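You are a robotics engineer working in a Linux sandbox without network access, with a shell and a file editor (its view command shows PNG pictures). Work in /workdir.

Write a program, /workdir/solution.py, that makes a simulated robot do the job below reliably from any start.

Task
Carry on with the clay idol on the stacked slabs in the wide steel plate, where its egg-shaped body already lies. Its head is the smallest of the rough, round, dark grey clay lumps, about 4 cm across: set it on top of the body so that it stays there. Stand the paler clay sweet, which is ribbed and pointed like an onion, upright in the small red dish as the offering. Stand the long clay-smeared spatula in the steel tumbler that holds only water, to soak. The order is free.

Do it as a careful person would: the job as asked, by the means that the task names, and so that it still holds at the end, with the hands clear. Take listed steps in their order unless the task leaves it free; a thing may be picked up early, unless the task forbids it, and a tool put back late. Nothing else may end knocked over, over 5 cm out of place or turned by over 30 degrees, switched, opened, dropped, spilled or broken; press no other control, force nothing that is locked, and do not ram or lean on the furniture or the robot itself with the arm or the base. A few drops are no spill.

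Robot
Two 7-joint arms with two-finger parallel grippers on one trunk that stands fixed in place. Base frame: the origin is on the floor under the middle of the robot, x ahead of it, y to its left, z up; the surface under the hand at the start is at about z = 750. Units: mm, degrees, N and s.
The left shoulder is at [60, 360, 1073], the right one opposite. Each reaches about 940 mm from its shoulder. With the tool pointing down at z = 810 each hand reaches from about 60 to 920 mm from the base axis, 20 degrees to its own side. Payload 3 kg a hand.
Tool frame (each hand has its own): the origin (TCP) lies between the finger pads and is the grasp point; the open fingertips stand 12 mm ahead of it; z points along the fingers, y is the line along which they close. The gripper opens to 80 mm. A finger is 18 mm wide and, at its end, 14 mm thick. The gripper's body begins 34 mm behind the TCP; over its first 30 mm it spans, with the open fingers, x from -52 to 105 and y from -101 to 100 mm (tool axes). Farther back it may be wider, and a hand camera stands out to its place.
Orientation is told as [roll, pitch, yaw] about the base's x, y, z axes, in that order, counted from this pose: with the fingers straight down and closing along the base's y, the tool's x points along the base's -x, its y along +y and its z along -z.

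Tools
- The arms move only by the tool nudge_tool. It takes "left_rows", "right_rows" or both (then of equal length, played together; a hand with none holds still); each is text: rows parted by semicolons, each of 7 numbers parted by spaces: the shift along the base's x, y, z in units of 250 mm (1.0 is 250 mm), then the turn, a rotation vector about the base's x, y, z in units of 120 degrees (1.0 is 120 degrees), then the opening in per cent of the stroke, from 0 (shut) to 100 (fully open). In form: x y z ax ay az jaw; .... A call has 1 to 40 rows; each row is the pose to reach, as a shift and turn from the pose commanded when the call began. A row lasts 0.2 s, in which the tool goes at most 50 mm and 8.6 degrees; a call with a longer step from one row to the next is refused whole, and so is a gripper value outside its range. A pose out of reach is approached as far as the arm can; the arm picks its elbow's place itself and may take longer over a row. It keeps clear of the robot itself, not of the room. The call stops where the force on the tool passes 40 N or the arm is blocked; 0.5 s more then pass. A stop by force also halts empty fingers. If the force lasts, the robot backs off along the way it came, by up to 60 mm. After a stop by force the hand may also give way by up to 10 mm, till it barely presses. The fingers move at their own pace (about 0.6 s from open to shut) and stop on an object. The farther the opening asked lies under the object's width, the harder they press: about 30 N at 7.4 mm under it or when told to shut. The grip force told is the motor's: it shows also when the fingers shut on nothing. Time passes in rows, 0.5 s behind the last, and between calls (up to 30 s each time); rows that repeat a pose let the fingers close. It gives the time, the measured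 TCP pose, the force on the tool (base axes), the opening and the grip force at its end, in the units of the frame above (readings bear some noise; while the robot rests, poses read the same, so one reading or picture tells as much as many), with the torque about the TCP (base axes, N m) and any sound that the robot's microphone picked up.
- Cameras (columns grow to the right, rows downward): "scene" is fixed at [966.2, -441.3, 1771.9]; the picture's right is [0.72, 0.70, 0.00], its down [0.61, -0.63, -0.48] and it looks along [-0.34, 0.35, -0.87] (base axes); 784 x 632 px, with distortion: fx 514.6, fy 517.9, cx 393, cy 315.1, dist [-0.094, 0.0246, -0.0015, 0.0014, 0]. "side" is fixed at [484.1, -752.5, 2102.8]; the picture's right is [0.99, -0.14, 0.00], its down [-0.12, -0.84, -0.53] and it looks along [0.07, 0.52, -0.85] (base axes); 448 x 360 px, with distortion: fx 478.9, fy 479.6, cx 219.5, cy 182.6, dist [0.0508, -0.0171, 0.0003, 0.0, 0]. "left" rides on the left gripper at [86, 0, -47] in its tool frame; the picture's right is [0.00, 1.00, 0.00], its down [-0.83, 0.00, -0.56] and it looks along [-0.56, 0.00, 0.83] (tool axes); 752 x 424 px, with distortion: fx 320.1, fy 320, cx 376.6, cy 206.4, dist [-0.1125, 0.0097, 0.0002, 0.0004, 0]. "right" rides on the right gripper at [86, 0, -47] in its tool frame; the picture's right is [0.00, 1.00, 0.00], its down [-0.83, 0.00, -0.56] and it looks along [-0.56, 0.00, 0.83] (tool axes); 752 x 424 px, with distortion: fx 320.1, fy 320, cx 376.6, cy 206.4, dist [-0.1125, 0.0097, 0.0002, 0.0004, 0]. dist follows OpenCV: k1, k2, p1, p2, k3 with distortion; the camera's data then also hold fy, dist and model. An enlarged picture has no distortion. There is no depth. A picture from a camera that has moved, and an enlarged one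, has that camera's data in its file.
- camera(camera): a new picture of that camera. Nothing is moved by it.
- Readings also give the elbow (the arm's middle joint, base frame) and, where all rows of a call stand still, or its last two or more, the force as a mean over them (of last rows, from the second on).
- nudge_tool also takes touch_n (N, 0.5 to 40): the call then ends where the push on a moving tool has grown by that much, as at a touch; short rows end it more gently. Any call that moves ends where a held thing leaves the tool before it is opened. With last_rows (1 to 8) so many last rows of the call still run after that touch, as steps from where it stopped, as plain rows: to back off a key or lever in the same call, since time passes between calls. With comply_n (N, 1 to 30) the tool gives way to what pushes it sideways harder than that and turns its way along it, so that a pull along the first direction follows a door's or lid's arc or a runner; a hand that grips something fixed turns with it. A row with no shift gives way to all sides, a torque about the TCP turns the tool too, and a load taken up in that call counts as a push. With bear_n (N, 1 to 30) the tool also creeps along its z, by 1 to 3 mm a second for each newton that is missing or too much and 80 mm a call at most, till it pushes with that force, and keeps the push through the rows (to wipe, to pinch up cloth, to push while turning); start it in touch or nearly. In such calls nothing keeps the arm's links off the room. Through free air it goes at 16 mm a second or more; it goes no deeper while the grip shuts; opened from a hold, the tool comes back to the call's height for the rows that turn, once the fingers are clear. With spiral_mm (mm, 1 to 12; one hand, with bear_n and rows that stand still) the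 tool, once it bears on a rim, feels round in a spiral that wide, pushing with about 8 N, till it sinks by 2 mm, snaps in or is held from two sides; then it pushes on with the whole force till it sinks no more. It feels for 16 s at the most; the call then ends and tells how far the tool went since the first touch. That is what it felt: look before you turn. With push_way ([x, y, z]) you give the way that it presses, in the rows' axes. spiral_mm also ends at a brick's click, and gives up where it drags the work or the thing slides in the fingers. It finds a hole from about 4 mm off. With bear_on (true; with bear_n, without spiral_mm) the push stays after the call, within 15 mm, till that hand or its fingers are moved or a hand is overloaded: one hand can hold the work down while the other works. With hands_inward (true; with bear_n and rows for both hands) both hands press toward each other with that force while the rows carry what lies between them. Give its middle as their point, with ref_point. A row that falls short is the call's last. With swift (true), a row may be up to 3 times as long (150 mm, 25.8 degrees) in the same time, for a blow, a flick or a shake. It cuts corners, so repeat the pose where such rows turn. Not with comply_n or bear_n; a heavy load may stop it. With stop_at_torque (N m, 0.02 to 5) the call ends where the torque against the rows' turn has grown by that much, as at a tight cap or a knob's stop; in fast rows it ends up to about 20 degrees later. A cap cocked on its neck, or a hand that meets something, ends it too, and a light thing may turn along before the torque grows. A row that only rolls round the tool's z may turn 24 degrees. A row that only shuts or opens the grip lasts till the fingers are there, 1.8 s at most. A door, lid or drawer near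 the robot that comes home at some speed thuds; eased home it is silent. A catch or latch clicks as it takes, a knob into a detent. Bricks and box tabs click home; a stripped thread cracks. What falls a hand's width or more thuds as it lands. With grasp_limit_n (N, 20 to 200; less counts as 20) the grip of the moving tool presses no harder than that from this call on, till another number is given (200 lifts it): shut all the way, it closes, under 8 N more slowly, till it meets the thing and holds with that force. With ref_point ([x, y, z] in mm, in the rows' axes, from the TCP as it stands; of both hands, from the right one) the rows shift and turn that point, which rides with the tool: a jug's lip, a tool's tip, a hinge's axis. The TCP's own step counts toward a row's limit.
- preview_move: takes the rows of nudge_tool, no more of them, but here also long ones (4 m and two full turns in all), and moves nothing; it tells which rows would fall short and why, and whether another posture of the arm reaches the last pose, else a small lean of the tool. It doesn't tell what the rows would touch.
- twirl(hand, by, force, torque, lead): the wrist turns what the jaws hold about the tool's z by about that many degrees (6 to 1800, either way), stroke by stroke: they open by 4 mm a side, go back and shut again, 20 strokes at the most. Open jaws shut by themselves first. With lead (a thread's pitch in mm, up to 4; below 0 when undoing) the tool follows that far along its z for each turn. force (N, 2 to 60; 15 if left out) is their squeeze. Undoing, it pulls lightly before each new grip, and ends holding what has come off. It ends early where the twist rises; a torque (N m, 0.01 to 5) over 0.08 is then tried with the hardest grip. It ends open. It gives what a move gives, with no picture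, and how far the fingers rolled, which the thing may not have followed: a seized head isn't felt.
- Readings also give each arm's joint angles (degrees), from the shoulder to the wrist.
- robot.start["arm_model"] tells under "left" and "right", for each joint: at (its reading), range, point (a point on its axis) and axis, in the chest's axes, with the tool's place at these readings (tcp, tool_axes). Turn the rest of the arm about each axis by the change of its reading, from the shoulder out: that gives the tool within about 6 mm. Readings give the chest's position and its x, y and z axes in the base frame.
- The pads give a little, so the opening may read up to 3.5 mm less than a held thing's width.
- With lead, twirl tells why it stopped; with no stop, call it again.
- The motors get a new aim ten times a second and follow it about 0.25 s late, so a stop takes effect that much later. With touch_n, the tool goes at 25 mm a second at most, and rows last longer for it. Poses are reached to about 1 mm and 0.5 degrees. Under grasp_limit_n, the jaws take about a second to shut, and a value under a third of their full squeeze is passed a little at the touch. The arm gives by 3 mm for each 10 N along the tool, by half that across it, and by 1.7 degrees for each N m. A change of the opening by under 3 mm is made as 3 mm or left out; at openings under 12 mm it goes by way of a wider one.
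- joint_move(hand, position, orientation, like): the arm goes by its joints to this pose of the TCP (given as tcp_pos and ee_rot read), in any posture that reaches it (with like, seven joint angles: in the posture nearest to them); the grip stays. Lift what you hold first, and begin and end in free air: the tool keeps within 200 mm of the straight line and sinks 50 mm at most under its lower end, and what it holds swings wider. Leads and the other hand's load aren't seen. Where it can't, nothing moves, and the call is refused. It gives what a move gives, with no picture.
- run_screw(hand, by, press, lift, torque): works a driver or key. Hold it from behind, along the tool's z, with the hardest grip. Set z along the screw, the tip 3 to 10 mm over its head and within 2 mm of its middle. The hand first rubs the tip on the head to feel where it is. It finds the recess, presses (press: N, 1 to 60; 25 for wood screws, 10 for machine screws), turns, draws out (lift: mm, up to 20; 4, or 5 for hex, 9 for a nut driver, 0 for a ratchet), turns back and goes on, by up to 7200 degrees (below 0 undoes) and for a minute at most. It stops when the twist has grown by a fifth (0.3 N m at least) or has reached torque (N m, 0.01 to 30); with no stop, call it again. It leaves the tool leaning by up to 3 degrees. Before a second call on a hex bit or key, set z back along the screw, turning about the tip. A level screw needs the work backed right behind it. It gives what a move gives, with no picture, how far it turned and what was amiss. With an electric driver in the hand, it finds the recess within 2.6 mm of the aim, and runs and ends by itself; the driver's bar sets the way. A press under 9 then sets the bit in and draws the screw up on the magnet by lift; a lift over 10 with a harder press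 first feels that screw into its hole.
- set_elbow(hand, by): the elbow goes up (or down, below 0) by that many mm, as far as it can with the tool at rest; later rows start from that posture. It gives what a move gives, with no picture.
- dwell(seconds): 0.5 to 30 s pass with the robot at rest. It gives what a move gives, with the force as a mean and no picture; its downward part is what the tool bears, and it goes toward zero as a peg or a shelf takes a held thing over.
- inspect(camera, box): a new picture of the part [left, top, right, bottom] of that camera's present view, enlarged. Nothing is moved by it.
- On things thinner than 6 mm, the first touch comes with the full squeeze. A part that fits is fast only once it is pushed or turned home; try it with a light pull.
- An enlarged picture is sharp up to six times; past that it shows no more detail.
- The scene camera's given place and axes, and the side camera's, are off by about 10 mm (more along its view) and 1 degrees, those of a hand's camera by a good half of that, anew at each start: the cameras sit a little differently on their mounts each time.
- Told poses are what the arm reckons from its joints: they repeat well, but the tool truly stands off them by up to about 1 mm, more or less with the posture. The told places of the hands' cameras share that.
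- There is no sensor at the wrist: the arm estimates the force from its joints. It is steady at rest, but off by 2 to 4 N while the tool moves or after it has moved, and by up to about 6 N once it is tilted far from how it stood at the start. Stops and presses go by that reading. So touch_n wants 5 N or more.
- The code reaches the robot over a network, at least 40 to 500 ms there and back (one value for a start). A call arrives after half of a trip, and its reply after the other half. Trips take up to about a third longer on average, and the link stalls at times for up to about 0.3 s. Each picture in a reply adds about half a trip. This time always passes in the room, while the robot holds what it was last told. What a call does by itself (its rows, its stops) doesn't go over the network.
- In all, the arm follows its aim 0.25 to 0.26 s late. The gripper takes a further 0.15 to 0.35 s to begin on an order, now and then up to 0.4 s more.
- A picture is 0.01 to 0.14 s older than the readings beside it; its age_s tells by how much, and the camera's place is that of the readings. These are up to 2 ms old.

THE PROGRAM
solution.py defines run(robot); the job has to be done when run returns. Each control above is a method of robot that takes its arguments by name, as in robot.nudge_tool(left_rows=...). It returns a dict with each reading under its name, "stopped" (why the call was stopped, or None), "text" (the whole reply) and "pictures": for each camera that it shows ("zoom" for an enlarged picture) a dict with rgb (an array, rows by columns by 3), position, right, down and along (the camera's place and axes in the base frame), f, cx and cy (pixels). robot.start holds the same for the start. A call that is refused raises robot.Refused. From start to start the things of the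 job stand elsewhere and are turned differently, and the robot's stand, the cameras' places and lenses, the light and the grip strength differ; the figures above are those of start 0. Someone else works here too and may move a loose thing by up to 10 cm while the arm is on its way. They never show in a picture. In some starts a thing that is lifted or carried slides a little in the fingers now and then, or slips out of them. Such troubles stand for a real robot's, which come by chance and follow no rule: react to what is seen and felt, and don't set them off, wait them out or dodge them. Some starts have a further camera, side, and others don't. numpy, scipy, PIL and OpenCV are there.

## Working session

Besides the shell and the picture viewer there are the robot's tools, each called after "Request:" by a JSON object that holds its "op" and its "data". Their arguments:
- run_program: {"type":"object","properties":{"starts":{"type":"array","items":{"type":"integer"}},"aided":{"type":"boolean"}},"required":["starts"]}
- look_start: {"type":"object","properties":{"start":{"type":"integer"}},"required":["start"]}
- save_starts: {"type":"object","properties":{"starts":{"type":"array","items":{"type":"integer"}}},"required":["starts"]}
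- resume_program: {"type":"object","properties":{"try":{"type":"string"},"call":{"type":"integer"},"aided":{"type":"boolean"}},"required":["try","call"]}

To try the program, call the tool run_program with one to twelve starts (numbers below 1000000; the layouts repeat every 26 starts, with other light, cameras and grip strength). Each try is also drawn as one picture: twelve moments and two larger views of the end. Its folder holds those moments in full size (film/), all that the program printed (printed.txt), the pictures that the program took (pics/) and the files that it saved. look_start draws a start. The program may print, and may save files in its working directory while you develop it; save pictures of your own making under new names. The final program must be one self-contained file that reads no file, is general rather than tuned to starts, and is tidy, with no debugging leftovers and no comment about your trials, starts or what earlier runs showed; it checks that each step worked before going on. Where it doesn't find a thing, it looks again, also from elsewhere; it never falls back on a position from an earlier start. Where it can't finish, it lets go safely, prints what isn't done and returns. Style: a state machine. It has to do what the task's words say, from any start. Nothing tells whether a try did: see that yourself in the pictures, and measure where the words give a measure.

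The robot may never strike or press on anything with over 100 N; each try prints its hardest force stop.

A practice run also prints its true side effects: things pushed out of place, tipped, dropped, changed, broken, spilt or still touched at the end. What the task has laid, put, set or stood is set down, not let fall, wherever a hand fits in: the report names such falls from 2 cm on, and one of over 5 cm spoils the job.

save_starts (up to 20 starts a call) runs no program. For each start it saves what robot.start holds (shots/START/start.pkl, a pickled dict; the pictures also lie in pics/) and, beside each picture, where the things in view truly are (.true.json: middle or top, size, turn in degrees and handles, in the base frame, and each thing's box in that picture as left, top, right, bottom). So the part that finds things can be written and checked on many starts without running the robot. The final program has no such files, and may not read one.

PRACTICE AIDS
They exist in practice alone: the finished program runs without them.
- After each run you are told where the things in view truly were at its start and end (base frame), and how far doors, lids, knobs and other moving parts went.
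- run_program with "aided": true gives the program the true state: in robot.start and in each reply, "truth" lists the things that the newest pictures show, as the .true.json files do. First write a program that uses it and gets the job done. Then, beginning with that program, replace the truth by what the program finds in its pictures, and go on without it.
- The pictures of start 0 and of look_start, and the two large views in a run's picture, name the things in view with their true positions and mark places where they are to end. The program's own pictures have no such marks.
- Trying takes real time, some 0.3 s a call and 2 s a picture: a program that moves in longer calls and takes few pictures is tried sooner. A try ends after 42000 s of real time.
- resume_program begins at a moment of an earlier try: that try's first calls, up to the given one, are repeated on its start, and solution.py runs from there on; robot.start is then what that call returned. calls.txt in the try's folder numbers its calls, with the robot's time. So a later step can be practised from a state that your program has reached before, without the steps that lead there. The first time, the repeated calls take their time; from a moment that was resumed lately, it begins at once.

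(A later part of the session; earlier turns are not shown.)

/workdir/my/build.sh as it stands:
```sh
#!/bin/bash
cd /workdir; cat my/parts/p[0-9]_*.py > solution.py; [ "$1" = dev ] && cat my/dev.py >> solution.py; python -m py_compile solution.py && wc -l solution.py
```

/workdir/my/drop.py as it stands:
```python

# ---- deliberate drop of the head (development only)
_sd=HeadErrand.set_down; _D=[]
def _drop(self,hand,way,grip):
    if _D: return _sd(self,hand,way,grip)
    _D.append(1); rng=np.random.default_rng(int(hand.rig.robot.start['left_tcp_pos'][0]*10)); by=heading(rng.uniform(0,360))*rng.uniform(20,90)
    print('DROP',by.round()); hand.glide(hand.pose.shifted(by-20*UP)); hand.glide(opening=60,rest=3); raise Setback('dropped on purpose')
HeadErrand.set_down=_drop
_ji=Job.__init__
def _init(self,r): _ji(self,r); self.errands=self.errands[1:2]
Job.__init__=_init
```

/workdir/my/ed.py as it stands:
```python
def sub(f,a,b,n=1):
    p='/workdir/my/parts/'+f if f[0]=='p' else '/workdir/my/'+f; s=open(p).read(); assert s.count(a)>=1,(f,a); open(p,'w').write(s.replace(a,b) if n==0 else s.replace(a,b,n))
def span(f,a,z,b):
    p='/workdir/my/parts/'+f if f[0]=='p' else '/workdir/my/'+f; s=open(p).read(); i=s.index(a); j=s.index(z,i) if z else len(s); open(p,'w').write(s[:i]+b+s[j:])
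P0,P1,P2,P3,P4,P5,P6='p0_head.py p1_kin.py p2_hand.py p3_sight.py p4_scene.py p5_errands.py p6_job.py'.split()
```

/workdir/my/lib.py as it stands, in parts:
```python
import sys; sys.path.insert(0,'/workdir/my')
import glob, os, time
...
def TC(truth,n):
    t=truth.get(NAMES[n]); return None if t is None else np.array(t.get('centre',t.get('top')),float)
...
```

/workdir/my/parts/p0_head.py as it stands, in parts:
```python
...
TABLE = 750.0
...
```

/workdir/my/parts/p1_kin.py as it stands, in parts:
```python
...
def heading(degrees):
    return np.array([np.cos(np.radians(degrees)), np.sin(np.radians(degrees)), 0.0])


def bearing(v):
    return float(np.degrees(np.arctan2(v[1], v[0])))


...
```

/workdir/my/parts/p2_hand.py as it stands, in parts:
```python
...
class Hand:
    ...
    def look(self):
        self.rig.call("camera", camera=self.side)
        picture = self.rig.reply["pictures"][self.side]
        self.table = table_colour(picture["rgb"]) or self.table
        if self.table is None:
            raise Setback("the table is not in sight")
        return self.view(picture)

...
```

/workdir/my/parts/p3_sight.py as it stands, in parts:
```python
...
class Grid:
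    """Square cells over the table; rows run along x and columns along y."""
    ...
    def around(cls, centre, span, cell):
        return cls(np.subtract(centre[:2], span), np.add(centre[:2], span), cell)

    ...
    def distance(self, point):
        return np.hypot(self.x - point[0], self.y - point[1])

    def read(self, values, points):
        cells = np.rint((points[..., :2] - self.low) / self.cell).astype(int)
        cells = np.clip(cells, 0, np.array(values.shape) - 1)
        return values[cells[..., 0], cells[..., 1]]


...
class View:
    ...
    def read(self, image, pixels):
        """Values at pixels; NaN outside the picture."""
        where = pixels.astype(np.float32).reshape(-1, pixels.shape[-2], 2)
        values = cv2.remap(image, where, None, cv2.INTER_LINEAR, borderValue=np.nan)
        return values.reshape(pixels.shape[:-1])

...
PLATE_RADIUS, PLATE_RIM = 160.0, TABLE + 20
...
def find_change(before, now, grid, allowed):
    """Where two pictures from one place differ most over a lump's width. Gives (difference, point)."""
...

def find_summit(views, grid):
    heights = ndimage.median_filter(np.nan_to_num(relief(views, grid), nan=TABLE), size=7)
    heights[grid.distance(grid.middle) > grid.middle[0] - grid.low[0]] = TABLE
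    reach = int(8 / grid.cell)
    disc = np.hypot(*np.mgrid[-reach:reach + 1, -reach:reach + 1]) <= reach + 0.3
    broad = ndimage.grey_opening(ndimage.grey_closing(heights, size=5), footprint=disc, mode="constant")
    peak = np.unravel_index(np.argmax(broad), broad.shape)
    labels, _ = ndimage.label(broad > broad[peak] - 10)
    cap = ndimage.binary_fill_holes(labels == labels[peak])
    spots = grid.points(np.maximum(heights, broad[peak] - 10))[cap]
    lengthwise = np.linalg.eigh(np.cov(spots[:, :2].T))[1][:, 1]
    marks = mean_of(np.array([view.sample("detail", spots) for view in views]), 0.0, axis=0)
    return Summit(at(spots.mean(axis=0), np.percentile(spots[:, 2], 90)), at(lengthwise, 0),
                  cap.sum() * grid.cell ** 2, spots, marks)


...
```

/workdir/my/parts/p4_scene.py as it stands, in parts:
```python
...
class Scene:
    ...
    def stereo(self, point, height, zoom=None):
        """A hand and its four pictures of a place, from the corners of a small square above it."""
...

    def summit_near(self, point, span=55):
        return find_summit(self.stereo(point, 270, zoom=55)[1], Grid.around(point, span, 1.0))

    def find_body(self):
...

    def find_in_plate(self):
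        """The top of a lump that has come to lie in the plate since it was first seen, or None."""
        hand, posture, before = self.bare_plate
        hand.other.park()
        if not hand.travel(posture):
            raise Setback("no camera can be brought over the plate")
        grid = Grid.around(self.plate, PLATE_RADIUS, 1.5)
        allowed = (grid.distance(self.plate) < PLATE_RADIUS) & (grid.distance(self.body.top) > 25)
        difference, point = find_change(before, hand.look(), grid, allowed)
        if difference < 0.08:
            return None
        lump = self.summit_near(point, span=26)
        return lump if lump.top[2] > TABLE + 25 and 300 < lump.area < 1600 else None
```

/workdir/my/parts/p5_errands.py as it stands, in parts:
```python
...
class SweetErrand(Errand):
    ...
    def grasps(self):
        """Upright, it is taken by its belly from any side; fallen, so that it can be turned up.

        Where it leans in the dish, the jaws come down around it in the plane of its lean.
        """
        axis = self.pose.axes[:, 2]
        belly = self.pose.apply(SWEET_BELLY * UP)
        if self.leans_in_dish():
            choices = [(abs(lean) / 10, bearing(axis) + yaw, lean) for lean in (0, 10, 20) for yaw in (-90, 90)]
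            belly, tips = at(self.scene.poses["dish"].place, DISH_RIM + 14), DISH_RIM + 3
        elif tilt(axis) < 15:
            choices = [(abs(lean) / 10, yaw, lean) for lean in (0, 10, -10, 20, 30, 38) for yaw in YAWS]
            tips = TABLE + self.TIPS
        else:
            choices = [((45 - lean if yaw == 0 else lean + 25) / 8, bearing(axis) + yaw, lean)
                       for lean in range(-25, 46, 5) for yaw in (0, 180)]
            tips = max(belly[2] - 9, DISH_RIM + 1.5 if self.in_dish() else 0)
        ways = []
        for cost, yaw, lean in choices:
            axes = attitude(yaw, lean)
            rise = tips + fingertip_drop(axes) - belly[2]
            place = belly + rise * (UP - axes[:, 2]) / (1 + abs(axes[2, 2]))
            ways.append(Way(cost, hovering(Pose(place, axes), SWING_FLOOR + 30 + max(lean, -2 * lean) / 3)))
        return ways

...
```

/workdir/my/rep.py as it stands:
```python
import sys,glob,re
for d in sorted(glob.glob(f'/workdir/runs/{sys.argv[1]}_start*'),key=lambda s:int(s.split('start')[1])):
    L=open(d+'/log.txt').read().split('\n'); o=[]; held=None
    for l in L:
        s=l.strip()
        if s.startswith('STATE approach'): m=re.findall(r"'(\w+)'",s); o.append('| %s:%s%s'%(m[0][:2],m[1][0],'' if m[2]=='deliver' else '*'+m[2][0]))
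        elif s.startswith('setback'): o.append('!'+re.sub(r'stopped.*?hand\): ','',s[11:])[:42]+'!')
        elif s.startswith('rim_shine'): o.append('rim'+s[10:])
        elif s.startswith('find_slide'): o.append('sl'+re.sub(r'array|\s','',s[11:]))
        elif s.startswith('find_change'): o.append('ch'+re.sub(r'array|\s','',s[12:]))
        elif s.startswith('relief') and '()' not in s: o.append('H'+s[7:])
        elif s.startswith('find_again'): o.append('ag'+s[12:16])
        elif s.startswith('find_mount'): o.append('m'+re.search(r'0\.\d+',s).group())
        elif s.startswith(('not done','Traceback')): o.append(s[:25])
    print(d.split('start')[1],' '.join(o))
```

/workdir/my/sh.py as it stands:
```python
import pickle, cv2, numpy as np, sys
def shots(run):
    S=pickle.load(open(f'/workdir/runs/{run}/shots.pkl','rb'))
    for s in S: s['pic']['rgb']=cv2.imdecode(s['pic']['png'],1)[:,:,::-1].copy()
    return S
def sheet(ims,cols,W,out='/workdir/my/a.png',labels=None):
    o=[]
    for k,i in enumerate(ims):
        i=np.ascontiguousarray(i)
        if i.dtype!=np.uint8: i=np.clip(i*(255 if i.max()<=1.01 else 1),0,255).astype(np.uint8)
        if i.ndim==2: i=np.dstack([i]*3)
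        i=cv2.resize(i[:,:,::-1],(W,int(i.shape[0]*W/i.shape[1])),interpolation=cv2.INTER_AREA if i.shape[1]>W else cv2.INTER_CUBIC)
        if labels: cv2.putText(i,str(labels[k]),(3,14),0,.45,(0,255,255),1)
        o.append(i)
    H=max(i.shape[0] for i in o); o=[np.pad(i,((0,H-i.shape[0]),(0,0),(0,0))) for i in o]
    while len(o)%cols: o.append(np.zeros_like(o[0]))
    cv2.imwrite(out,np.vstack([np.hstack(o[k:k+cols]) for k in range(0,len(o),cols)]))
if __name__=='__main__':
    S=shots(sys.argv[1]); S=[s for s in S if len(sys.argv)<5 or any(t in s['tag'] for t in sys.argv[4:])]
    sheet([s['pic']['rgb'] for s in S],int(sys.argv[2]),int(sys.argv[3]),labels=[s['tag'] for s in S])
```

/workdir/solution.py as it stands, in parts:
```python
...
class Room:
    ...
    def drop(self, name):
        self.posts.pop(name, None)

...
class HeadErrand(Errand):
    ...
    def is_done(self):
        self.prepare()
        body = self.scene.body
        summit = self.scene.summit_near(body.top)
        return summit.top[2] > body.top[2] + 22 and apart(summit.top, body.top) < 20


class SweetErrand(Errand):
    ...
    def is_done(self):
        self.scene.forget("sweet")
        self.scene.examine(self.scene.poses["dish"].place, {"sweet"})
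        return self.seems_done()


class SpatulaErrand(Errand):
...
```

```bash
cd /workdir; cat > /tmp/e.py <<'EOF'
import sys; sys.path.insert(0,'/workdir/my')
from ed import *
sub(P3,'''def find_summit(views, grid):
''','''def find_summit(views, grid, allowed=True):
''')
sub(P3,'''    heights[grid.distance(grid.middle) > grid.middle[0] - grid.low[0]] = TABLE
''','''    heights = np.where(allowed, heights, TABLE)
''')
sub(P4,'''    def summit_near(self, point, span=55):
        return find_summit(self.stereo(point, 270, zoom=55)[1], Grid.around(point, span, 1.0))
''','''    def summit_near(self, point):
        return find_summit(self.stereo(point, 270, zoom=55)[1], Grid.around(point, 55, 1.0))
''')
span(P4,'        allowed = (grid.distance(self.plate)','        return lump if','''        allowed = (grid.distance(self.plate) < PLATE_RADIUS) & self.beside_body(grid)
        difference, point = find_change(before, hand.look(), grid, allowed)
        if difference < 0.11:
            return None
        _, views = self.stereo(point, 270, zoom=60)
        for _ in range(3):
            grid = Grid.around(point, 27, 1.0)
            lump = find_summit(views, grid, (grid.distance(point) < 26) & self.beside_body(grid))
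            point = lump.top
''')
sub(P4,'''    def find_in_plate(self):''','''    def beside_body(self, grid):
        return np.all([grid.distance(post) > post[2] + 1 for post in self.room.posts["idol"]], axis=0)

    def find_in_plate(self):''')
EOF
python /tmp/e.py; grep -H "SLID" runs/01[0-5]_start*/log.txt | sed 's/runs.//; s/.log.txt: *INHAND//' | awk '{k=$1" "$2; if(k!=p){printf "\n%s:",k; p=k}; $1="";$2=""; gsub(/SLID/,""); printf "%s",$0}' | cut -c1-170; cat > /tmp/v.py <<'EOF'
exec(open('/workdir/my/lib.py').read())
for n in (0,5,9,12):
    V=views(f'015_start{n}'); K=[i for i,v in enumerate(V) if v.zoom and 'find_in_plate' in v.tag or v.zoom and i>0 and 'summit_near' in v.tag and any('find_in_plate' in u.tag for u in V[max(0,i-8):i])]
    for k in range(0,len(K)-3,4):
        W=[V[i] for i in K[k:k+4]]; T=W[0].truth; h=TC(T,'head'); b=TC(T,'body')
        if h[2]>825: continue
        out=[]
        for off in ([10,-19],[24,-10],[-20,5],[0,22]):
            point=h+[*off,0]
            for _ in range(3):
                g=Grid.around(point,27,1.); ok=np.all([g.distance(b+s*heading(162))>24 for s in(-12,12)],axis=0)
                l=find_summit(W,g,(g.distance(point)<26)&ok); point=l.top
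            out.append(((point-h).round().astype(int).tolist(),int(l.area)))
        print(n,h,out)
EOF
python /tmp/v.py
```

```text
011_start0 sweet:  [-1.8 -1.2 9.5] 
011_start0 head:  [ 2. 0.6 -0.2]   [ 4.8 -0.6 -4.3]   [ 2.5 -0.5 -1.8] 
011_start0 spatula:  [36.2 1.7 40.1] 
011_start2 sweet:  [-4.4 -0.3 11.4] 
011_start3 sweet:  [-4.5 1.5 40.4]   [-4.3 1.1 0.9]   [-4.3 0.7 1.3]   [-96.3 -56.8 244.1] 
011_start3 head:  [-3.1 -0.5 -0.4]   [-3.2 -0.8 -3.6]   [-7.4 -1.6 -1.5] 
011_start3 sweet:  [ 22.5 -2.4 -11. ]   [-15. -0.2 7.3] 
011_start3 spatula:  [33. -0.6 23.4]   [30.5 -0.1 20. ]   [38.1 4.2 38.8] 
011_start5 sweet:  [ 0.8 -2.4 10.8] 
011_start5 head:  [-1.1 1.5 -0.1] 
011_start5 spatula:  [35.5 -1.1 42.2] 
011_start6 sweet:  [ 8.3 -5.2 7.1] 
011_start6 head:  [-2.4 1.1 -0.9] 
011_start6 spatula:  [34.1 -2.7 42.7] 
011_start7 sweet:  [-3.2 -0.4 10.1] 
011_start7 head:  [-3. -1.3 -8.1] 
011_start8 sweet:  [-5.4 0. 10.9]   [-3.9 0.1 44.7]   [-2.6 0.3 44.1]   [-2.3 0. 46.2]   [-2.1 0.1 44.1] 
011_start8 head:  [-1.9 -1.4 -0.8]   [ 0.8 1.5 -0. ] 
011_start8 spatula:  [14.9 -2. -0.6]   [32.8 -4.4 42.6] 
011_start9 sweet:  [-8.5 0.8 8.7] 
014_start16 sweet:  [-0.9 -0.4 8.6] 
014_start16 head:  [-1.3 -0.8 0.2] 
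014_start16 spatula:  [37.3 -1.2 53.7] 
014_start2 sweet:  [-0.7 0.4 9. ] 
014_start2 spatula:  [53.6 0.1 26.6]   [34.1 -2.2 32.7]   [31.8 -0. 41.1]   [-30.9 -0.3 -12.3]   [32.5 -0. 30.3]   [27. -4.6 55.5] 
014_start21 sweet:  [ 0.2 -3.2 10.5] 
014_start21 head:  [ 0.6 -2.6 1.7] 
014_start21 spatula:  [13.8 -0. 54. ]   [36.1 -0.3 26.5]   [38.8 0.3 25.9]   [33.6 0.2 54.3] 
014_start3 sweet:  [-0.3 1.2 8.8] 
014_start3 head:  [-0.9 -0.9 -1.3] 
014_start3 spatula:  [35.4 -0.1 27. ]   [35. -0.2 24.3]   [34.9 0.8 21.7]   [33.6 -0.2 50.7] 
014_start4 sweet:  [-1.1 -2.5 5.5]   [-2.4 -7.3 70.5] 
014_start4 head:  [ 0.8 0.2 -1.2]   [ 1.4 1.9 -4.3] 
014_start4 spatula:  [34.9 0.4 25.6]   [36. -0.3 23.3]   [32.9 0.7 52.3] 
014_start6 sweet:  [-1.2 0.4 9.8] 
014_start6 head:  [4.5 1.8 0.2] 
014_start6 spatula:  [33.5 -0.8 55.1] 
014_start7 sweet:  [ 1. -0.5 11.1] 
014_start7 head:  [ 0.5 -0.4 -2.4] 
014_start7 spatula:  [33.1 1. 55.4] 
014_start8 sweet:  [-0.5 0.3 9.2] 
014_start8 head:  [ 0.2 2.3 -1.1] 
014_start8 spatula:  [34.3 -3.4 53.6] 
015_start0 head:  [ 57.7 89.9 117.7]   [8.5 2.5 4. ]   [14.9 -0.5 5.6]   [-4.7 -3.2 2.9] 
015_start1 head:  [149.8 167. 126.8]   [1.9 4.1 0. ] 
015_start10 head:  [ 207.1 -107. 174.1] 
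015_start12 head:  [ -0.9 -1. 106.9]   [ 8.6 -0.5 1. ]   [-1. 3.6 5.3] 
015_start5 head:  [ 55.7 -68.7 119. ]   [ 1.6 -0. 5.1] 
015_start9 head:  [ 1. -1.2 108. ] 
0 [689. 145. 773.] [([-1, 0, 20], 684), ([-1, 0, 20], 669), ([-1, 0, 20], 678), ([-2, -1, 20], 684)]
0 [641.  94. 773.] [([26, -43, -2], 923), ([22, -12, -23], 2848), ([-22, 4, -23], 2848), ([-2, 20, -23], 2848)]
0 [641.  94. 773.] [([26, -43, -2], 983), ([22, -12, -23], 2848), ([-22, 4, -23], 2848), ([-2, 20, -23], 2848)]
0 [832.  38. 774.] [([1, -2, 19], 804), ([1, -2, 19], 797), ([1, -2, 19], 809), ([1, -2, 19], 809)]
5 [629.  -9. 772.] [([0, -1, 20], 567), ([0, 0, 20], 588), ([0, -1, 20], 568), ([0, -1, 20], 579)]
9 [637.  -2. 785.] [([-1, 1, 18], 1096), ([-1, 0, 18], 1102), ([-1, 0, 18], 1109), ([-1, 0, 18], 1234)]
12 [789.  38. 784.] [([-2, 4, 16], 1053), ([22, -12, 12], 2848), ([-2, 3, 16], 1076), ([-2, 3, 16], 1069)]
12 [713.  93. 786.] [([15, -42, -6], 1329), ([22, -12, -18], 2848), ([-22, 4, -36], 2848), ([-2, 20, -36], 2848)]
12 [713.  93. 786.] [([7, -40, -4], 1761), ([16, -40, -4], 1656), ([-22, 4, -36], 2848), ([-2, 20, -36], 2848)]
```

```bash
cd /workdir; my/build.sh dev; timeout 575 python my/sim.py "range(26)" "[1]" | cut -c1-420
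```

```text
2085 solution.py
1/1 sweetL spatula he:l0 sp:l35 105 28 [912, 1025] [1, 5] ['1x not done: the sweet does not stand in the red dish'] {'head': [445, -20], 'sweet': [319, -112], 'dish': [487, -474], 'tumbler': [408, -139], 'spatula': [420, 261]}
24/1 tumbler spatula sw:r0 he:r30 92 12 [923, 929] [2, 3] ['1x not done: the spatula does not stand in the tumbler'] {'head': [445, -70], 'sweet': [306, 169], 'dish': [416, -300], 'tumbler': [418, -141], 'spatula': [452, 534]}
n 26 with setbacks 2 not done 2 relays 14 cpu 26.0 38
```

```bash
cd /workdir; for s in 0 1 5 9 10 12; do echo == $s; sed '/DROP/,$d' runs/015_start$s/log.txt | grep -E "^ +T " | cut -c1-110 | head -4; done; cat > /tmp/e.py <<'EOF'
import sys; sys.path.insert(0,'/workdir/my')
from ed import *
sub(P5,'''            choices = [((45 - lean if yaw == 0 else lean + 25) / 8, bearing(axis) + yaw, lean)
                       for lean in range(-25, 46, 5) for yaw in (0, 180)]
''','''            choices = [((45 - lean if yaw == 0 else lean + 25) / 8 + abs(askew) / 4,
                        bearing(axis) + yaw + askew, lean)
                       for lean in range(-25, 46, 5) for yaw in (0, 180) for askew in (0, 22, -22, 44, -44)]
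''')
EOF
python /tmp/e.py; timeout 500 python my/sim.py "[1]" "[1]" v | cut -c1-300;  timeout 450 python my/sim.py "range(26)" "[2]" | cut -c1-420
```

```text
== 0
      T rinsing tumbler [ 468. -139.  799.] -> [ 467. -142.  799.] -4.0 0
== 1
== 5
== 9
== 10
== 12
1/1 sweetL spatula he:l0 sp:l35 105 42 [912, 1025] [1, 5] ['1x not done: the sweet does not stand in the red dish'] {'head': [445, -20], 'sweet': [319, -112], 'dish': [487, -474], 'tumbler': [408, -139], 'spatula': [420, 261]}
n 1 with setbacks 1 not done 1 relays 0 cpu 42.0 42
n 26 with setbacks 0 not done 0 relays 7 cpu 21.0 29
```

```bash
cd /workdir; my/build.sh dev
```

```text
2086 solution.py
```

Request:
{"op": "run_program", "data": {"starts": [26,27,31,35,36,37,38,39,40,41], "aided": true}}

```text
start 26: the program ran to its end; ended at 284 s after 182 calls; force stops 0; side effects: none; picture: runs/016_start26/film.png
truly, at the start (base frame, mm): small stock lump middle [445.0, -70.0, 766.0]; clay ball middle [730.0, 6.0, 797.0]; dry clay modak middle [360.0, 118.0, 772.0], turned 121.0 degrees; red diya top [379.0, -317.0, 756.0], turned 121.0 degrees; clay spatula middle [410.0, 381.0, 765.0], turned 133.0 degrees; rinsing tumbler middle [468.0, -138.0, 799.0], turned -2.0 degrees; red lamp dish middle [379.0, -317.0, 762.0], turned 121.0 degrees; newspaper sheet middle [675.0, -345.0, 750.0], its own corners [[532.0, -192.0, 750.0], [548.0, -512.0, 751.0], [818.0, -498.0, 750.0], [801.0, -178.0, 751.0]], 100% lying open; string lights lead middle [428.0, 535.0, 1170.0]; small steel bowl middle [668.0, 298.0, 768.0], turned -90.0 degrees; string lights plug middle [350.0, 535.0, 1110.0], turned 0.0 degrees; yellow flower bunch middle [809.0, 421.0, 1105.0], turned -90.0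 degrees; small clay slab middle [730.0, 6.0, 774.0]; wide steel plate middle [721.0, 25.0, 759.0], turned -90.0 degrees; large clay slab middle [732.0, 24.0, 761.0]; tall vase middle [809.0, 438.0, 963.0], turned -90.0 degrees
truly, at the end (base frame, mm): small stock lump middle [731.0, 7.0, 832.0]; clay ball middle [730.0, 6.0, 796.0]; dry clay modak middle [380.0, -318.0, 778.0], turned 62.0 degrees; red diya top [379.0, -317.0, 756.0], turned 121.0 degrees; clay spatula middle [445.0, -151.0, 846.0], turned 32.0 degrees; rinsing tumbler middle [468.0, -138.0, 799.0], turned -2.0 degrees; string lights lead middle [428.0, 535.0, 1170.0]; string lights plug middle [350.0, 535.0, 1110.0], turned 0.0 degrees; socket switch middle [350.0, 533.0, 1022.0], turned to 8.0 degrees (shut -8.0, open 8.0); yellow flower bunch middle [809.0, 421.0, 1105.0], turned -90.0 degrees
truly, parts that move: left table drawer slides from 0 (shut) to 320 (open) mm: 0 at the start, 0 to 0 on the way, 0 at the end; wheel head turns from 0 (shut) to 360 (open) degrees: 0 at the start, 0 to 0 on the way, 0 at the end; socket switch turns from -8 (shut) to 8 (open) degrees: 8 at the start, 8 to 8 on the way, 8 at the end

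start 27: the program ran to its end; ended at 337 s after 197 calls; force stops 0; side effects: none; picture: runs/016_start27/film.png
truly, at the start (base frame, mm): small stock lump middle [445.0, -20.0, 766.0]; clay ball middle [730.0, 56.0, 797.0]; dry clay modak middle [350.0, -45.0, 772.0], turned -12.0 degrees; red diya top [487.0, -474.0, 756.0], turned -2.0 degrees; clay spatula middle [349.0, 208.0, 765.0], turned -95.0 degrees; rinsing tumbler middle [408.0, -139.0, 799.0], turned -105.0 degrees; small clay slab middle [730.0, 56.0, 774.0]; large clay slab middle [732.0, 74.0, 761.0]; wide steel plate middle [721.0, 75.0, 759.0], turned -90.0 degrees; yellow flower bunch middle [809.0, 471.0, 1105.0], turned -90.0 degrees; small steel bowl middle [668.0, 348.0, 768.0], turned -90.0 degrees; red lamp dish middle [487.0, -474.0, 762.0], turned -2.0 degrees; tall vase middle [809.0, 488.0, 963.0], turned -90.0 degrees; newspaper sheet middle [675.0, -295.0, 750.0], its own corners [[532.0, -142.0, 750.0], [548.0, -462.0, 751.0], [818.0, -448.0, 750.0], [801.0, -128.0, 751.0]], 100% lying open; clay scrap middle [868.0, 309.0, 757.0]
truly, at the end (base frame, mm): small stock lump middle [728.0, 59.0, 832.0]; clay ball middle [730.0, 56.0, 796.0]; dry clay modak middle [489.0, -476.0, 778.0], turned -75.0 degrees; red diya top [487.0, -474.0, 756.0], turned -2.0 degrees; clay spatula middle [390.0, -160.0, 846.0], turned 46.0 degrees; rinsing tumbler middle [408.0, -139.0, 799.0], turned -105.0 degrees; string lights lead middle [428.0, 585.0, 1170.0]; string lights plug middle [350.0, 585.0, 1110.0], turned 0.0 degrees; socket switch middle [350.0, 583.0, 1022.0], turned to 8.0 degrees (shut -8.0, open 8.0); yellow flower bunch middle [809.0, 471.0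, 1105.0], turned -90.0 degrees
truly, parts that move: wheel head turns from 0 (shut) to 360 (open) degrees: 0 at the start, 0 to 0 on the way, 0 at the end; socket switch turns from -8 (shut) to 8 (open) degrees: 8 at the start, 8 to 8 on the way, 8 at the end; left table drawer slides from 0 (shut) to 320 (open) mm: 0 at the start, 0 to 0 on the way, 0 at the end; press lid turns from 0 (shut) to 105 (open) degrees: -0 at the start, -0 to -0 on the way, -0 at the end
setback in approach: the sweet is not where it was

start 31: the program ran to its end; ended at 271 s after 173 calls; force stops 0; side effects: none; picture: runs/016_start31/film.png
truly, at the start (base frame, mm): small stock lump middle [445.0, -20.0, 766.0]; clay ball middle [730.0, 56.0, 797.0]; dry clay modak middle [360.0, 130.0, 772.0], turned -6.0 degrees; red diya top [470.0, -356.0, 756.0], turned -119.0 degrees; clay spatula middle [484.0, 283.0, 765.0], turned -90.0 degrees; rinsing tumbler middle [388.0, -95.0, 799.0], turned -110.0 degrees; red lamp dish middle [470.0, -356.0, 762.0], turned -119.0 degrees; small steel bowl middle [668.0, 348.0, 768.0], turned -90.0 degrees; string lights lead middle [428.0, 585.0, 1170.0]; newspaper sheet middle [675.0, -295.0, 750.0], its own corners [[532.0, -142.0, 750.0], [548.0, -462.0, 751.0], [818.0, -448.0, 750.0], [801.0, -128.0, 751.0]], 100% lying open; string lights plug middle [350.0, 585.0, 1110.0], turned 0.0 degrees; small clay slab middle [730.0, 56.0, 774.0]; socket switch middle [350.0, 583.0, 1022.0], turned to 8.0 degrees (shut -8.0, open 8.0); wide steel plate middle [721.0, 75.0, 759.0], turned -90.0 degrees; large clay slab middle [732.0, 74.0, 761.0]; yellow flower bunch middle [809.0, 471.0, 1105.0], turned -90.0 degrees
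truly, at the end (base frame, mm): small stock lump middle [731.0, 58.0, 832.0]; clay ball middle [730.0, 56.0, 796.0]; dry clay modak middle [467.0, -356.0, 778.0], turned -67.0 degrees; red diya top [470.0, -356.0, 756.0], turned -119.0 degrees; clay spatula middle [415.0, -98.0, 846.0], turned 168.0 degrees; rinsing tumbler middle [388.0, -95.0, 799.0], turned -110.0 degrees; string lights lead middle [428.0, 585.0, 1170.0]; string lights plug middle [350.0, 585.0, 1110.0], turned 0.0 degrees; socket switch middle [350.0, 583.0, 1022.0], turned to 8.0 degrees (shut -8.0, open 8.0); yellow flower bunch middle [809.0, 471.0, 1105.0], turned -90.0 degrees
truly, parts that move: socket switch turns from -8 (shut) to 8 (open) degrees: 8 at the start, 8 to 8 on the way, 8 at the end; wheel head turns from 0 (shut) to 360 (open) degrees: 0 at the start, 0 to 0 on the way, 0 at the end

start 35: the program ran to its end; ended at 299 s after 204 calls; force stops 0; side effects: none; picture: runs/016_start35/film.png
truly, at the start (base frame, mm): small stock lump middle [395.0, -20.0, 766.0]; clay ball middle [680.0, 56.0, 797.0]; dry clay modak middle [344.0, 276.0, 772.0], turned 14.0 degrees; red diya top [331.0, -155.0, 756.0], turned 35.0 degrees; clay spatula middle [397.0, 477.0, 765.0], turned 97.0 degrees; rinsing tumbler middle [304.0, -22.0, 799.0], turned -53.0 degrees; yellow flower bunch middle [759.0, 471.0, 1105.0], turned -90.0 degrees; tall vase middle [759.0, 488.0, 963.0], turned -90.0 degrees; string lights lead middle [378.0, 585.0, 1170.0]; small steel bowl middle [618.0, 348.0, 768.0], turned -90.0 degrees; string lights plug middle [300.0, 585.0, 1110.0], turned 0.0 degrees; socket switch middle [300.0, 583.0, 1022.0], turned to 8.0 degrees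 (shut -8.0, open 8.0); small clay slab middle [680.0, 56.0, 774.0]; large clay slab middle [682.0, 74.0, 761.0]; wide steel plate middle [671.0, 76.0, 759.0], turned -90.0 degrees; clay scrap middle [818.0, 309.0, 757.0]
truly, at the end (base frame, mm): small stock lump middle [682.0, 59.0, 832.0]; clay ball middle [680.0, 56.0, 796.0]; dry clay modak middle [332.0, -151.0, 778.0], turned -45.0 degrees; red diya top [331.0, -155.0, 756.0], turned 35.0 degrees; clay spatula middle [288.0, 0.0, 846.0], turned -48.0 degrees; rinsing tumbler middle [304.0, -22.0, 799.0], turned -53.0 degrees; string lights lead middle [378.0, 585.0, 1170.0]; string lights plug middle [300.0, 585.0, 1110.0], turned 0.0 degrees; yellow flower bunch middle [759.0, 471.0, 1105.0], turned -90.0 degrees; socket switch middle [300.0, 583.0, 1022.0], turned to 8.0 degrees (shut -8.0, open 8.0)
truly, parts that move: socket switch turns from -8 (shut) to 8 (open) degrees: 8 at the start, 8 to 8 on the way, 8 at the end; wheel head turns from 0 (shut) to 360 (open) degrees: 0 at the start, 0 to 0 on the way, 0 at the end
setback in grasp: stopped in row 3 (left hand): the held thing left the tool; the commanded pose is now the me

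start 36: the program ran to its end; ended at 300 s after 181 calls; force stops 0; side effects: none; picture: runs/016_start36/film.png
truly, at the start (base frame, mm): small stock lump middle [445.0, 30.0, 766.0]; clay ball middle [730.0, 106.0, 797.0]; dry clay modak middle [288.0, 193.0, 772.0], turned -47.0 degrees; red diya top [422.0, -448.0, 756.0], turned -60.0 degrees; clay spatula middle [444.0, 421.0, 765.0], turned -18.0 degrees; rinsing tumbler middle [366.0, -70.0, 799.0], turned -161.0 degrees; small clay slab middle [730.0, 106.0, 774.0]; wide steel plate middle [721.0, 125.0, 759.0], turned -90.0 degrees; large clay slab middle [732.0, 124.0, 761.0]; small steel bowl middle [668.0, 398.0, 768.0], turned -90.0 degrees; newspaper sheet middle [675.0, -245.0, 750.0], its own corners [[532.0, -92.0, 750.0], [548.0, -412.0, 751.0], [818.0, -398.0, 750.0], [801.0, -78.0, 751.0]], 100% lying open; string lights lead middle [428.0, 635.0, 1170.0]; left table drawer middle [470.0, 190.0, 646.0], slid to 0.0 (shut 0.0, open 320.0)
truly, at the end (base frame, mm): small stock lump middle [729.0, 109.0, 832.0]; clay ball middle [730.0, 106.0, 796.0]; dry clay modak middle [420.0, -449.0, 778.0], turned -127.0 degrees; red diya top [422.0, -448.0, 756.0], turned -60.0 degrees; clay spatula middle [392.0, -61.0, 845.0], turned -164.0 degrees; rinsing tumbler middle [367.0, -70.0, 799.0], turned -161.0 degrees; string lights lead middle [428.0, 635.0, 1170.0]; string lights plug middle [350.0, 635.0, 1110.0], turned 0.0 degrees; yellow flower bunch middle [809.0, 521.0, 1105.0], turned -90.0 degrees
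truly, parts that move: left table drawer slides from 0 (shut) to 320 (open) mm: 0 at the start, 0 to 0 on the way, 0 at the end; wheel head turns from 0 (shut) to 360 (open) degrees: 0 at the start, 0 to 0 on the way, 0 at the end; socket switch turns from -8 (shut) to 8 (open) degrees: 8 at the start, 8 to 8 on the way, 8 at the end; press lid turns from 0 (shut) to 105 (open) degrees: -0 at the start, -0 to -0 on the way, -0 at the end; right table drawer slides from 0 (shut) to 320 (open) mm: 0 at the start, 0 to 0 on the way, 0 at the end

start 37: the program ran to its end; ended at 384 s after 255 calls; force stops 0; side effects: none; picture: runs/016_start37/film.png
truly, at the start (base frame, mm): small stock lump middle [445.0, -70.0, 766.0]; clay ball middle [730.0, 6.0, 797.0]; dry clay modak middle [352.0, 108.0, 772.0], turned -60.0 degrees; red diya top [390.0, -527.0, 756.0], turned 28.0 degrees; clay spatula middle [417.0, 299.0, 765.0], turned 141.0 degrees; rinsing tumbler middle [495.0, -137.0, 799.0], turned 87.0 degrees; yellow flower bunch middle [809.0, 421.0, 1105.0], turned -90.0 degrees; small steel bowl middle [668.0, 298.0, 768.0], turned -90.0 degrees; small clay slab middle [730.0, 6.0, 774.0]; large clay slab middle [732.0, 24.0, 761.0]; wide steel plate middle [721.0, 25.0, 759.0], turned -90.0 degrees; tall vase middle [809.0, 438.0, 963.0], turned -90.0 degrees; newspaper sheet middle [675.0, -345.0, 750.0], its own corners [[532.0, -192.0, 750.0], [548.0, -512.0, 751.0], [818.0, -498.0, 750.0], [801.0, -178.0, 751.0]], 100% lying open; string lights lead middle [428.0, 535.0, 1170.0]; clay scrap middle [868.0, 259.0, 757.0]; wheel head middle [680.0, -625.0, 815.0], turned to 0.0 degrees (shut 0.0, open 360.0)
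truly, at the end (base frame, mm): small stock lump middle [730.0, 6.0, 832.0]; clay ball middle [730.0, 6.0, 796.0]; dry clay modak middle [390.0, -526.0, 778.0], turned -33.0 degrees; red diya top [390.0, -527.0, 756.0], turned 28.0 degrees; clay spatula middle [472.0, -151.0, 846.0], turned 26.0 degrees; rinsing tumbler middle [495.0, -137.0, 799.0], turned 87.0 degrees; string lights lead middle [428.0, 535.0, 1170.0]; string lights plug middle [350.0, 535.0, 1110.0], turned 0.0 degrees; socket switch middle [350.0, 533.0, 1022.0], turned to 8.0 degrees (shut -8.0, open 8.0); yellow flower bunch middle [809.0, 421.0, 1105.0], turned -90.0 degrees
truly, parts that move: wheel head turns from 0 (shut) to 360 (open) degrees: 0 at the start, 0 to 0 on the way, 0 at the end; socket switch turns from -8 (shut) to 8 (open) degrees: 8 at the start, 8 to 8 on the way, 8 at the end; press lid turns from 0 (shut) to 105 (open) degrees: -0 at the start, -0 to -0 on the way, -0 at the end
setback in grasp: stopped in row 5 (right hand): the held thing left the tool; the commanded pose is now the m

start 38: the program ran to its end; ended at 300 s after 177 calls; force stops 0; side effects: none; picture: runs/016_start38/film.png
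truly, at the start (base frame, mm): small stock lump middle [445.0, -70.0, 766.0]; clay ball middle [730.0, 6.0, 797.0]; dry clay modak middle [284.0, -116.0, 772.0], turned 20.0 degrees; red diya top [466.0, -318.0, 756.0], turned 56.0 degrees; clay spatula middle [469.0, 200.0, 765.0], turned -110.0 degrees; rinsing tumbler middle [382.0, 21.0, 799.0], turned 2.0 degrees; red lamp dish middle [466.0, -318.0, 762.0], turned 56.0 degrees; newspaper sheet middle [675.0, -345.0, 750.0], its own corners [[532.0, -192.0, 750.0], [549.0, -512.0, 751.0], [818.0, -498.0, 750.0], [801.0, -178.0, 751.0]], 100% lying open; string lights lead middle [428.0, 535.0, 1170.0]; string lights plug middle [350.0, 535.0, 1110.0], turned 0.0 degrees; yellow flower bunch middle [809.0, 421.0, 1105.0], turned -90.0 degrees; socket switch middle [350.0, 533.0, 1022.0], turned to 8.0 degrees (shut -8.0, open 8.0); small steel bowl middle [668.0, 298.0, 768.0], turned -90.0 degrees; small clay slab middle [730.0, 6.0, 774.0]
truly, at the end (base frame, mm): small stock lump middle [731.0, 7.0, 832.0]; clay ball middle [730.0, 6.0, 796.0]; dry clay modak middle [464.0, -319.0, 778.0], turned -13.0 degrees; red diya top [466.0, -318.0, 756.0], turned 56.0 degrees; clay spatula middle [356.0, 20.0, 845.0], turned -2.0 degrees; rinsing tumbler middle [382.0, 21.0, 799.0], turned 2.0 degrees; string lights lead middle [428.0, 535.0, 1170.0]; string lights plug middle [350.0, 535.0, 1110.0], turned 0.0 degrees; socket switch middle [350.0, 533.0, 1022.0], turned to 8.0 degrees (shut -8.0, open 8.0); yellow flower bunch middle [809.0, 421.0, 1105.0], turned -90.0 degrees
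truly, parts that move: socket switch turns from -8 (shut) to 8 (open) degrees: 8 at the start, 8 to 8 on the way, 8 at the end; wheel head turns from 0 (shut) to 360 (open) degrees: 0 at the start, 0 to 0 on the way, 0 at the end; left table drawer slides from 0 (shut) to 320 (open) mm: 0 at the start, 0 to 0 on the way, 0 at the end

start 39: the program ran to its end; ended at 291 s after 180 calls; force stops 0; side effects: none; picture: runs/016_start39/film.png
truly, at the start (base frame, mm): small stock lump middle [445.0, -70.0, 766.0]; clay ball middle [730.0, 6.0, 797.0]; dry clay modak middle [367.0, 284.0, 772.0], turned 110.0 degrees; red diya top [421.0, -417.0, 756.0], turned -3.0 degrees; clay spatula middle [473.0, 278.0, 765.0], turned 104.0 degrees; rinsing tumbler middle [416.0, -176.0, 799.0], turned -112.0 degrees; yellow flower bunch middle [809.0, 421.0, 1105.0], turned -90.0 degrees; string lights lead middle [428.0, 535.0, 1170.0]; string lights plug middle [350.0, 535.0, 1110.0], turned 0.0 degrees; socket switch middle [350.0, 533.0, 1022.0], turned to 8.0 degrees (shut -8.0, open 8.0); small steel bowl middle [668.0, 298.0, 768.0], turned -90.0 degrees
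truly, at the end (base frame, mm): small stock lump middle [732.0, 5.0, 832.0]; clay ball middle [730.0, 6.0, 796.0]; dry clay modak middle [418.0, -418.0, 778.0], turned 40.0 degrees; red diya top [421.0, -417.0, 756.0], turned -3.0 degrees; clay spatula middle [394.0, -190.0, 846.0], turned 30.0 degrees; rinsing tumbler middle [416.0, -176.0, 799.0], turned -112.0 degrees; string lights lead middle [428.0, 535.0, 1170.0]; string lights plug middle [350.0, 535.0, 1110.0], turned 0.0 degrees; socket switch middle [350.0, 533.0, 1022.0], turned to 8.0 degrees (shut -8.0, open 8.0); yellow flower bunch middle [809.0, 421.0, 1105.0], turned -90.0 degrees
truly, parts that move: socket switch turns from -8 (shut) to 8 (open) degrees: 8 at the start, 8 to 8 on the way, 8 at the end; left table drawer slides from 0 (shut) to 320 (open) mm: 0 at the start, 0 to 0 on the way, 0 at the end; wheel head turns from 0 (shut) to 360 (open) degrees: 0 at the start, 0 to 0 on the way, 0 at the end

start 40: the program ran to its end; ended at 381 s after 240 calls; force stops 0; side effects: none; picture: runs/016_start40/film.png
truly, at the start (base frame, mm): small stock lump middle [445.0, -70.0, 766.0]; clay ball middle [730.0, 6.0, 797.0]; dry clay modak middle [344.0, 196.0, 772.0], turned -102.0 degrees; red diya top [481.0, -379.0, 756.0], turned 28.0 degrees; clay spatula middle [490.0, 309.0, 765.0], turned -179.0 degrees; rinsing tumbler middle [452.0, -232.0, 799.0], turned 169.0 degrees; newspaper sheet middle [675.0, -345.0, 750.0], its own corners [[532.0, -192.0, 750.0], [548.0, -512.0, 751.0], [818.0, -498.0, 750.0], [801.0, -178.0, 751.0]], 100% lying open; red lamp dish middle [481.0, -379.0, 762.0], turned 28.0 degrees; string lights plug middle [350.0,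 535.0, 1110.0], turned 0.0 degrees; yellow flower bunch middle [809.0, 421.0, 1105.0], turned -90.0 degrees; wheel head middle [680.0, -625.0, 815.0], turned to 0.0 degrees (shut 0.0, open 360.0); small steel bowl middle [668.0, 298.0, 768.0], turned -90.0 degrees
truly, at the end (base frame, mm): small stock lump middle [729.0, 9.0, 832.0]; clay ball middle [730.0, 6.0, 796.0]; dry clay modak middle [481.0, -378.0, 778.0], turned 171.0 degrees; red diya top [481.0, -379.0, 756.0], turned 28.0 degrees; clay spatula middle [425.0, -228.0, 846.0], turned 4.0 degrees; rinsing tumbler middle [452.0, -232.0, 799.0], turned 169.0 degrees; string lights lead middle [428.0, 535.0, 1170.0]; string lights plug middle [350.0, 535.0, 1110.0], turned 0.0 degrees; socket switch middle [350.0, 533.0, 1022.0], turned to 8.0 degrees (shut -8.0, open 8.0); yellow flower bunch middle [809.0, 421.0, 1105.0], turned -90.0 degrees
truly, parts that move: wheel head turns from 0 (shut) to 360 (open) degrees: 0 at the start, 0 to 0 on the way, 0 at the end; left table drawer slides from 0 (shut) to 320 (open) mm: 0 at the start, 0 to 0 on the way, 0 at the end; socket switch turns from -8 (shut) to 8 (open) degrees: 8 at the start, 8 to 8 on the way, 8 at the end; right table drawer slides from 0 (shut) to 320 (open) mm: 0 at the start, 0 to 0 on the way, 0 at the end
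setback in grasp: stopped in row 2 (left hand): the held thing left the tool; the commanded pose is now the me

start 41: the program ran to its end; ended at 303 s after 202 calls; force stops 0; side effects: none; picture: runs/016_start41/film.png
truly, at the start (base frame, mm): small stock lump middle [445.0, 30.0, 766.0]; clay ball middle [730.0, 106.0, 797.0]; dry clay modak middle [310.0, 251.0, 772.0], turned -111.0 degrees; red diya top [418.0, -254.0, 756.0], turned 86.0 degrees; clay spatula middle [401.0, 514.0, 765.0], turned -101.0 degrees; rinsing tumbler middle [292.0, -234.0, 799.0], turned 12.0 degrees; yellow flower bunch middle [809.0, 521.0, 1105.0], turned -90.0 degrees; string lights lead middle [428.0, 635.0, 1170.0]; string lights plug middle [350.0, 635.0, 1110.0], turned 0.0 degrees; socket switch middle [350.0, 633.0, 1022.0], turned to 8.0 degrees (shut -8.0, open 8.0); small steel bowl middle [668.0, 398.0, 768.0], turned -90.0 degrees; newspaper sheet middle [675.0, -245.0, 750.0], its own corners [[532.0, -92.0, 750.0], [548.0, -412.0, 751.0], [818.0, -398.0, 750.0], [801.0, -78.0, 751.0]], 100% lying open; tall vase middle [809.0, 538.0, 963.0], turned -90.0 degrees
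truly, at the end (base frame, mm): small stock lump middle [730.0, 109.0, 832.0]; clay ball middle [730.0, 106.0, 796.0]; dry clay modak middle [415.0, -255.0, 778.0], turned -141.0 degrees; red diya top [418.0, -254.0, 756.0], turned 86.0 degrees; clay spatula middle [266.0, -240.0, 845.0], turned 15.0 degrees; rinsing tumbler middle [292.0, -234.0, 799.0], turned 12.0 degrees; string lights lead middle [428.0, 635.0, 1170.0]; string lights plug middle [350.0, 635.0, 1110.0], turned 0.0 degrees; socket switch middle [350.0, 633.0, 1022.0], turned to 8.0 degrees (shut -8.0, open 8.0); yellow flower bunch middle [809.0, 521.0, 1105.0], turned -90.0 degrees
truly, parts that move: socket switch turns from -8 (shut) to 8 (open) degrees: 8 at the start, 8 to 8 on the way, 8 at the end; wheel head turns from 0 (shut) to 360 (open) degrees: 0 at the start, 0 to 0 on the way, 0 at the end
```

```bash
cd /workdir; python my/rep.py 016; for s in 35 37 40; do echo == $s; grep -B6 -A7 "^setback in grasp" runs/016_start$s/log.txt | grep -v "pic \|joint" | cut -c1-150 | sed 's/stopped in row.*//'; done
```

```text
26 m0.47 m0.43 | sw:r | he:r ag0.84 | sp:l sl(0.84,([2.2,0.,-10.8])) rim0.42 H576.0
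27 m0.46 m0.42 | sw:r !approach: the sweet is not where it was! | sw:r | he:l ag0.72 | sp:l sl(0.86,([-0.2,-0.,0.8])) rim0.4 H677.25
31 m0.47 m0.39 | sw:r | he:l ag0.74 | sp:l sl(0.81,([-0.6,-0.,1.1])) rim0.38 H843.75
35 m0.46 m0.41 | sw:l !grasp: the held thing left the tool; the c! | sw:l | he:l ag0.78 | sp:l sl(0.86,([-15.4,-0.,19.8])) rim0.35 H837.0
36 m0.45 m0.35 | sw:r | he:l ag0.79 | sp:l sl(0.79,([-11.5,-0.,15.4])) rim0.35 H801.0
37 m0.47 m0.43 | sw:r !grasp: the held thing left the tool; the c! | sw:r*r | sw:r | he:r ag0.79 | sp:l sl(0.85,([-6.,-0.,2.6])) rim0.4 H697.5
38 m0.43 m0.42 | sw:r | he:r ag0.74 | sp:l sl(0.8,([9.4,-0.,-21.8])) rim0.39 H654.75
39 m0.47 m0.42 | sw:r | he:r ag0.76 | sp:l sl(0.91,([-0.,0.,0.1])) rim0.38 H724.5
40 m0.46 m0.41 | sw:r | he:r ag0.74 | sp:l !grasp: the held thing left the tool; the c! | sp:l*r | sp:r sl(0.75,([6.,0.,-17.])) rim0.37 H868.5
41 m0.46 m0.42 | sw:r | he:l ag0.75 | sp:l*r | sp:r sl(0.86,([-0.2,-0.,0.2])) rim0.39 H290.25
== 35
   NOTE sweet [344. 276. 750.] err (array([0.1, 0.2]), 0, 0)
50.5 nudge left [345.6, 275.1, 773.0] [0.0, 9.9, -15.0] F [-1.6, 1.2, 1.1] w 56.0 0.1 {'touch_n': 8.0}  
STATE grasp ('sweet', 'left', 'deliver') cpu 12
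52.8 nudge left [345.7, 275.1, 773.0] [0.0, 9.9, -15.0] F [-1.5, 1.1, 1.1] w 34.8 20.4 {'grasp_limit_n': 25}  
54.9 nudge left [346.6, 274.9, 790.1] [0.0, 9.6, -15.1] F [-0.9, 2.9, 12.2] w 22.2 20.3  STOP 
      INHAND sweet [ 3.8  0.3 19. ] 
setback in grasp: 
STATE recover ('sweet', 'left', 'deliver') cpu 12
56.7 nudge left [346.4, 274.9, 790.5] [0.0, 9.5, -15.2] F [-2.5, 1.7, 1.2] w 56.4 0.0   
57.7 nudge left [350.4, 274.1, 815.6] [0.0, 9.5, -15.2] F [-0.1, 0.3, 0.2] w 56.4 0.1   
59.0 nudge left [350.2, 274.5, 870.9] [0.0, 9.5, -15.2] F [-0.7, 0.0, 0.6] w 56.4 0.1   
STATE calibrate  cpu 12
STATE survey  cpu 12
== 37
58.3 nudge right [352.5, 106.8, 783.3] [0.0, 0.0, 45.1] F [0.2, -1.8, 1.1] w 35.7 25.0   
      INHAND sweet [ 0.2  0.5 -1.7] 
59.7 nudge right [352.6, 107.2, 813.4] [0.0, 0.0, 45.1] F [-0.4, -0.6, 1.2] w 35.7 25.2   
61.2 nudge right [352.5, 107.8, 880.2] [0.0, -0.2, 45.1] F [-1.1, -0.7, -1.0] w 25.8 0.1  STOP 
      INHAND sweet [ 51.7 -98.4 115. ] SLID
   SOUND  [-0.1, 0.2, 1072.8] chest axes: [[1.0, 0.0, 0.0], [0.0, 1.0, 0.0], [0.0, 0.0, 1.0]] heard: thud 
setback in grasp: 
STATE recover ('sweet', 'right', 'deliver') cpu 15
      T dry clay modak [386.   2. 765.] -> [390. -14. 763.] -28.0 113
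62.6 nudge right [352.7, 107.7, 880.1] [0.0, -0.1, 45.1] F [-0.7, -0.4, -0.3] w 55.8 0.1   
63.6 nudge right [352.5, 107.7, 910.0] [0.0, -0.1, 45.1] F [-0.3, 0.4, 0.8] w 55.8 0.1   
STATE calibrate  cpu 15
STATE survey  cpu 15
== 40
198.8 nudge left [506.9, 309.7, 767.1] [0.2, 19.8, 1.1] F [-0.7, -0.5, 0.6] w 10.8 19.8 {'grasp_limit_n': 45}  
200.3 nudge left [507.2, 309.9, 779.5] [0.2, 19.8, 1.1] F [-1.0, 1.5, 0.5] w 10.8 20.0   
      INHAND spatula [15.3 -0.6  8.2] 
201.6 nudge left [517.4, 309.5, 807.5] [-0.2, 20.1, 1.0] F [-0.8, 1.5, -2.9] w 0.0 15.7  STOP 
      INHAND spatula [-10.5   0.7  41.4] SLID
setback in grasp: 
STATE recover ('spatula', 'left', 'deliver') cpu 29
202.9 nudge left [517.3, 309.6, 807.5] [-0.2, 20.1, 1.0] F [-0.9, 1.5, -3.0] w 36.0 0.1   
204.2 nudge left [528.0, 309.8, 836.0] [-0.2, 20.0, 1.0] F [-0.6, 0.5, 0.3] w 36.0 0.0   
205.4 nudge left [527.2, 309.7, 874.3] [-0.2, 20.1, 1.0] F [0.9, 1.4, -0.4] w 36.0 0.0   
STATE calibrate  cpu 29
STATE survey  cpu 29
```

```bash
cd /workdir; my/build.sh dev; cat >> solution.py <<'EOF'

_N=[]
def _prep(self):
    if not _N: _N.append(1); print('NEGATIVE',self.is_done())
SpatulaErrand.prepare=_prep
EOF
```

```text
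2086 solution.py
```

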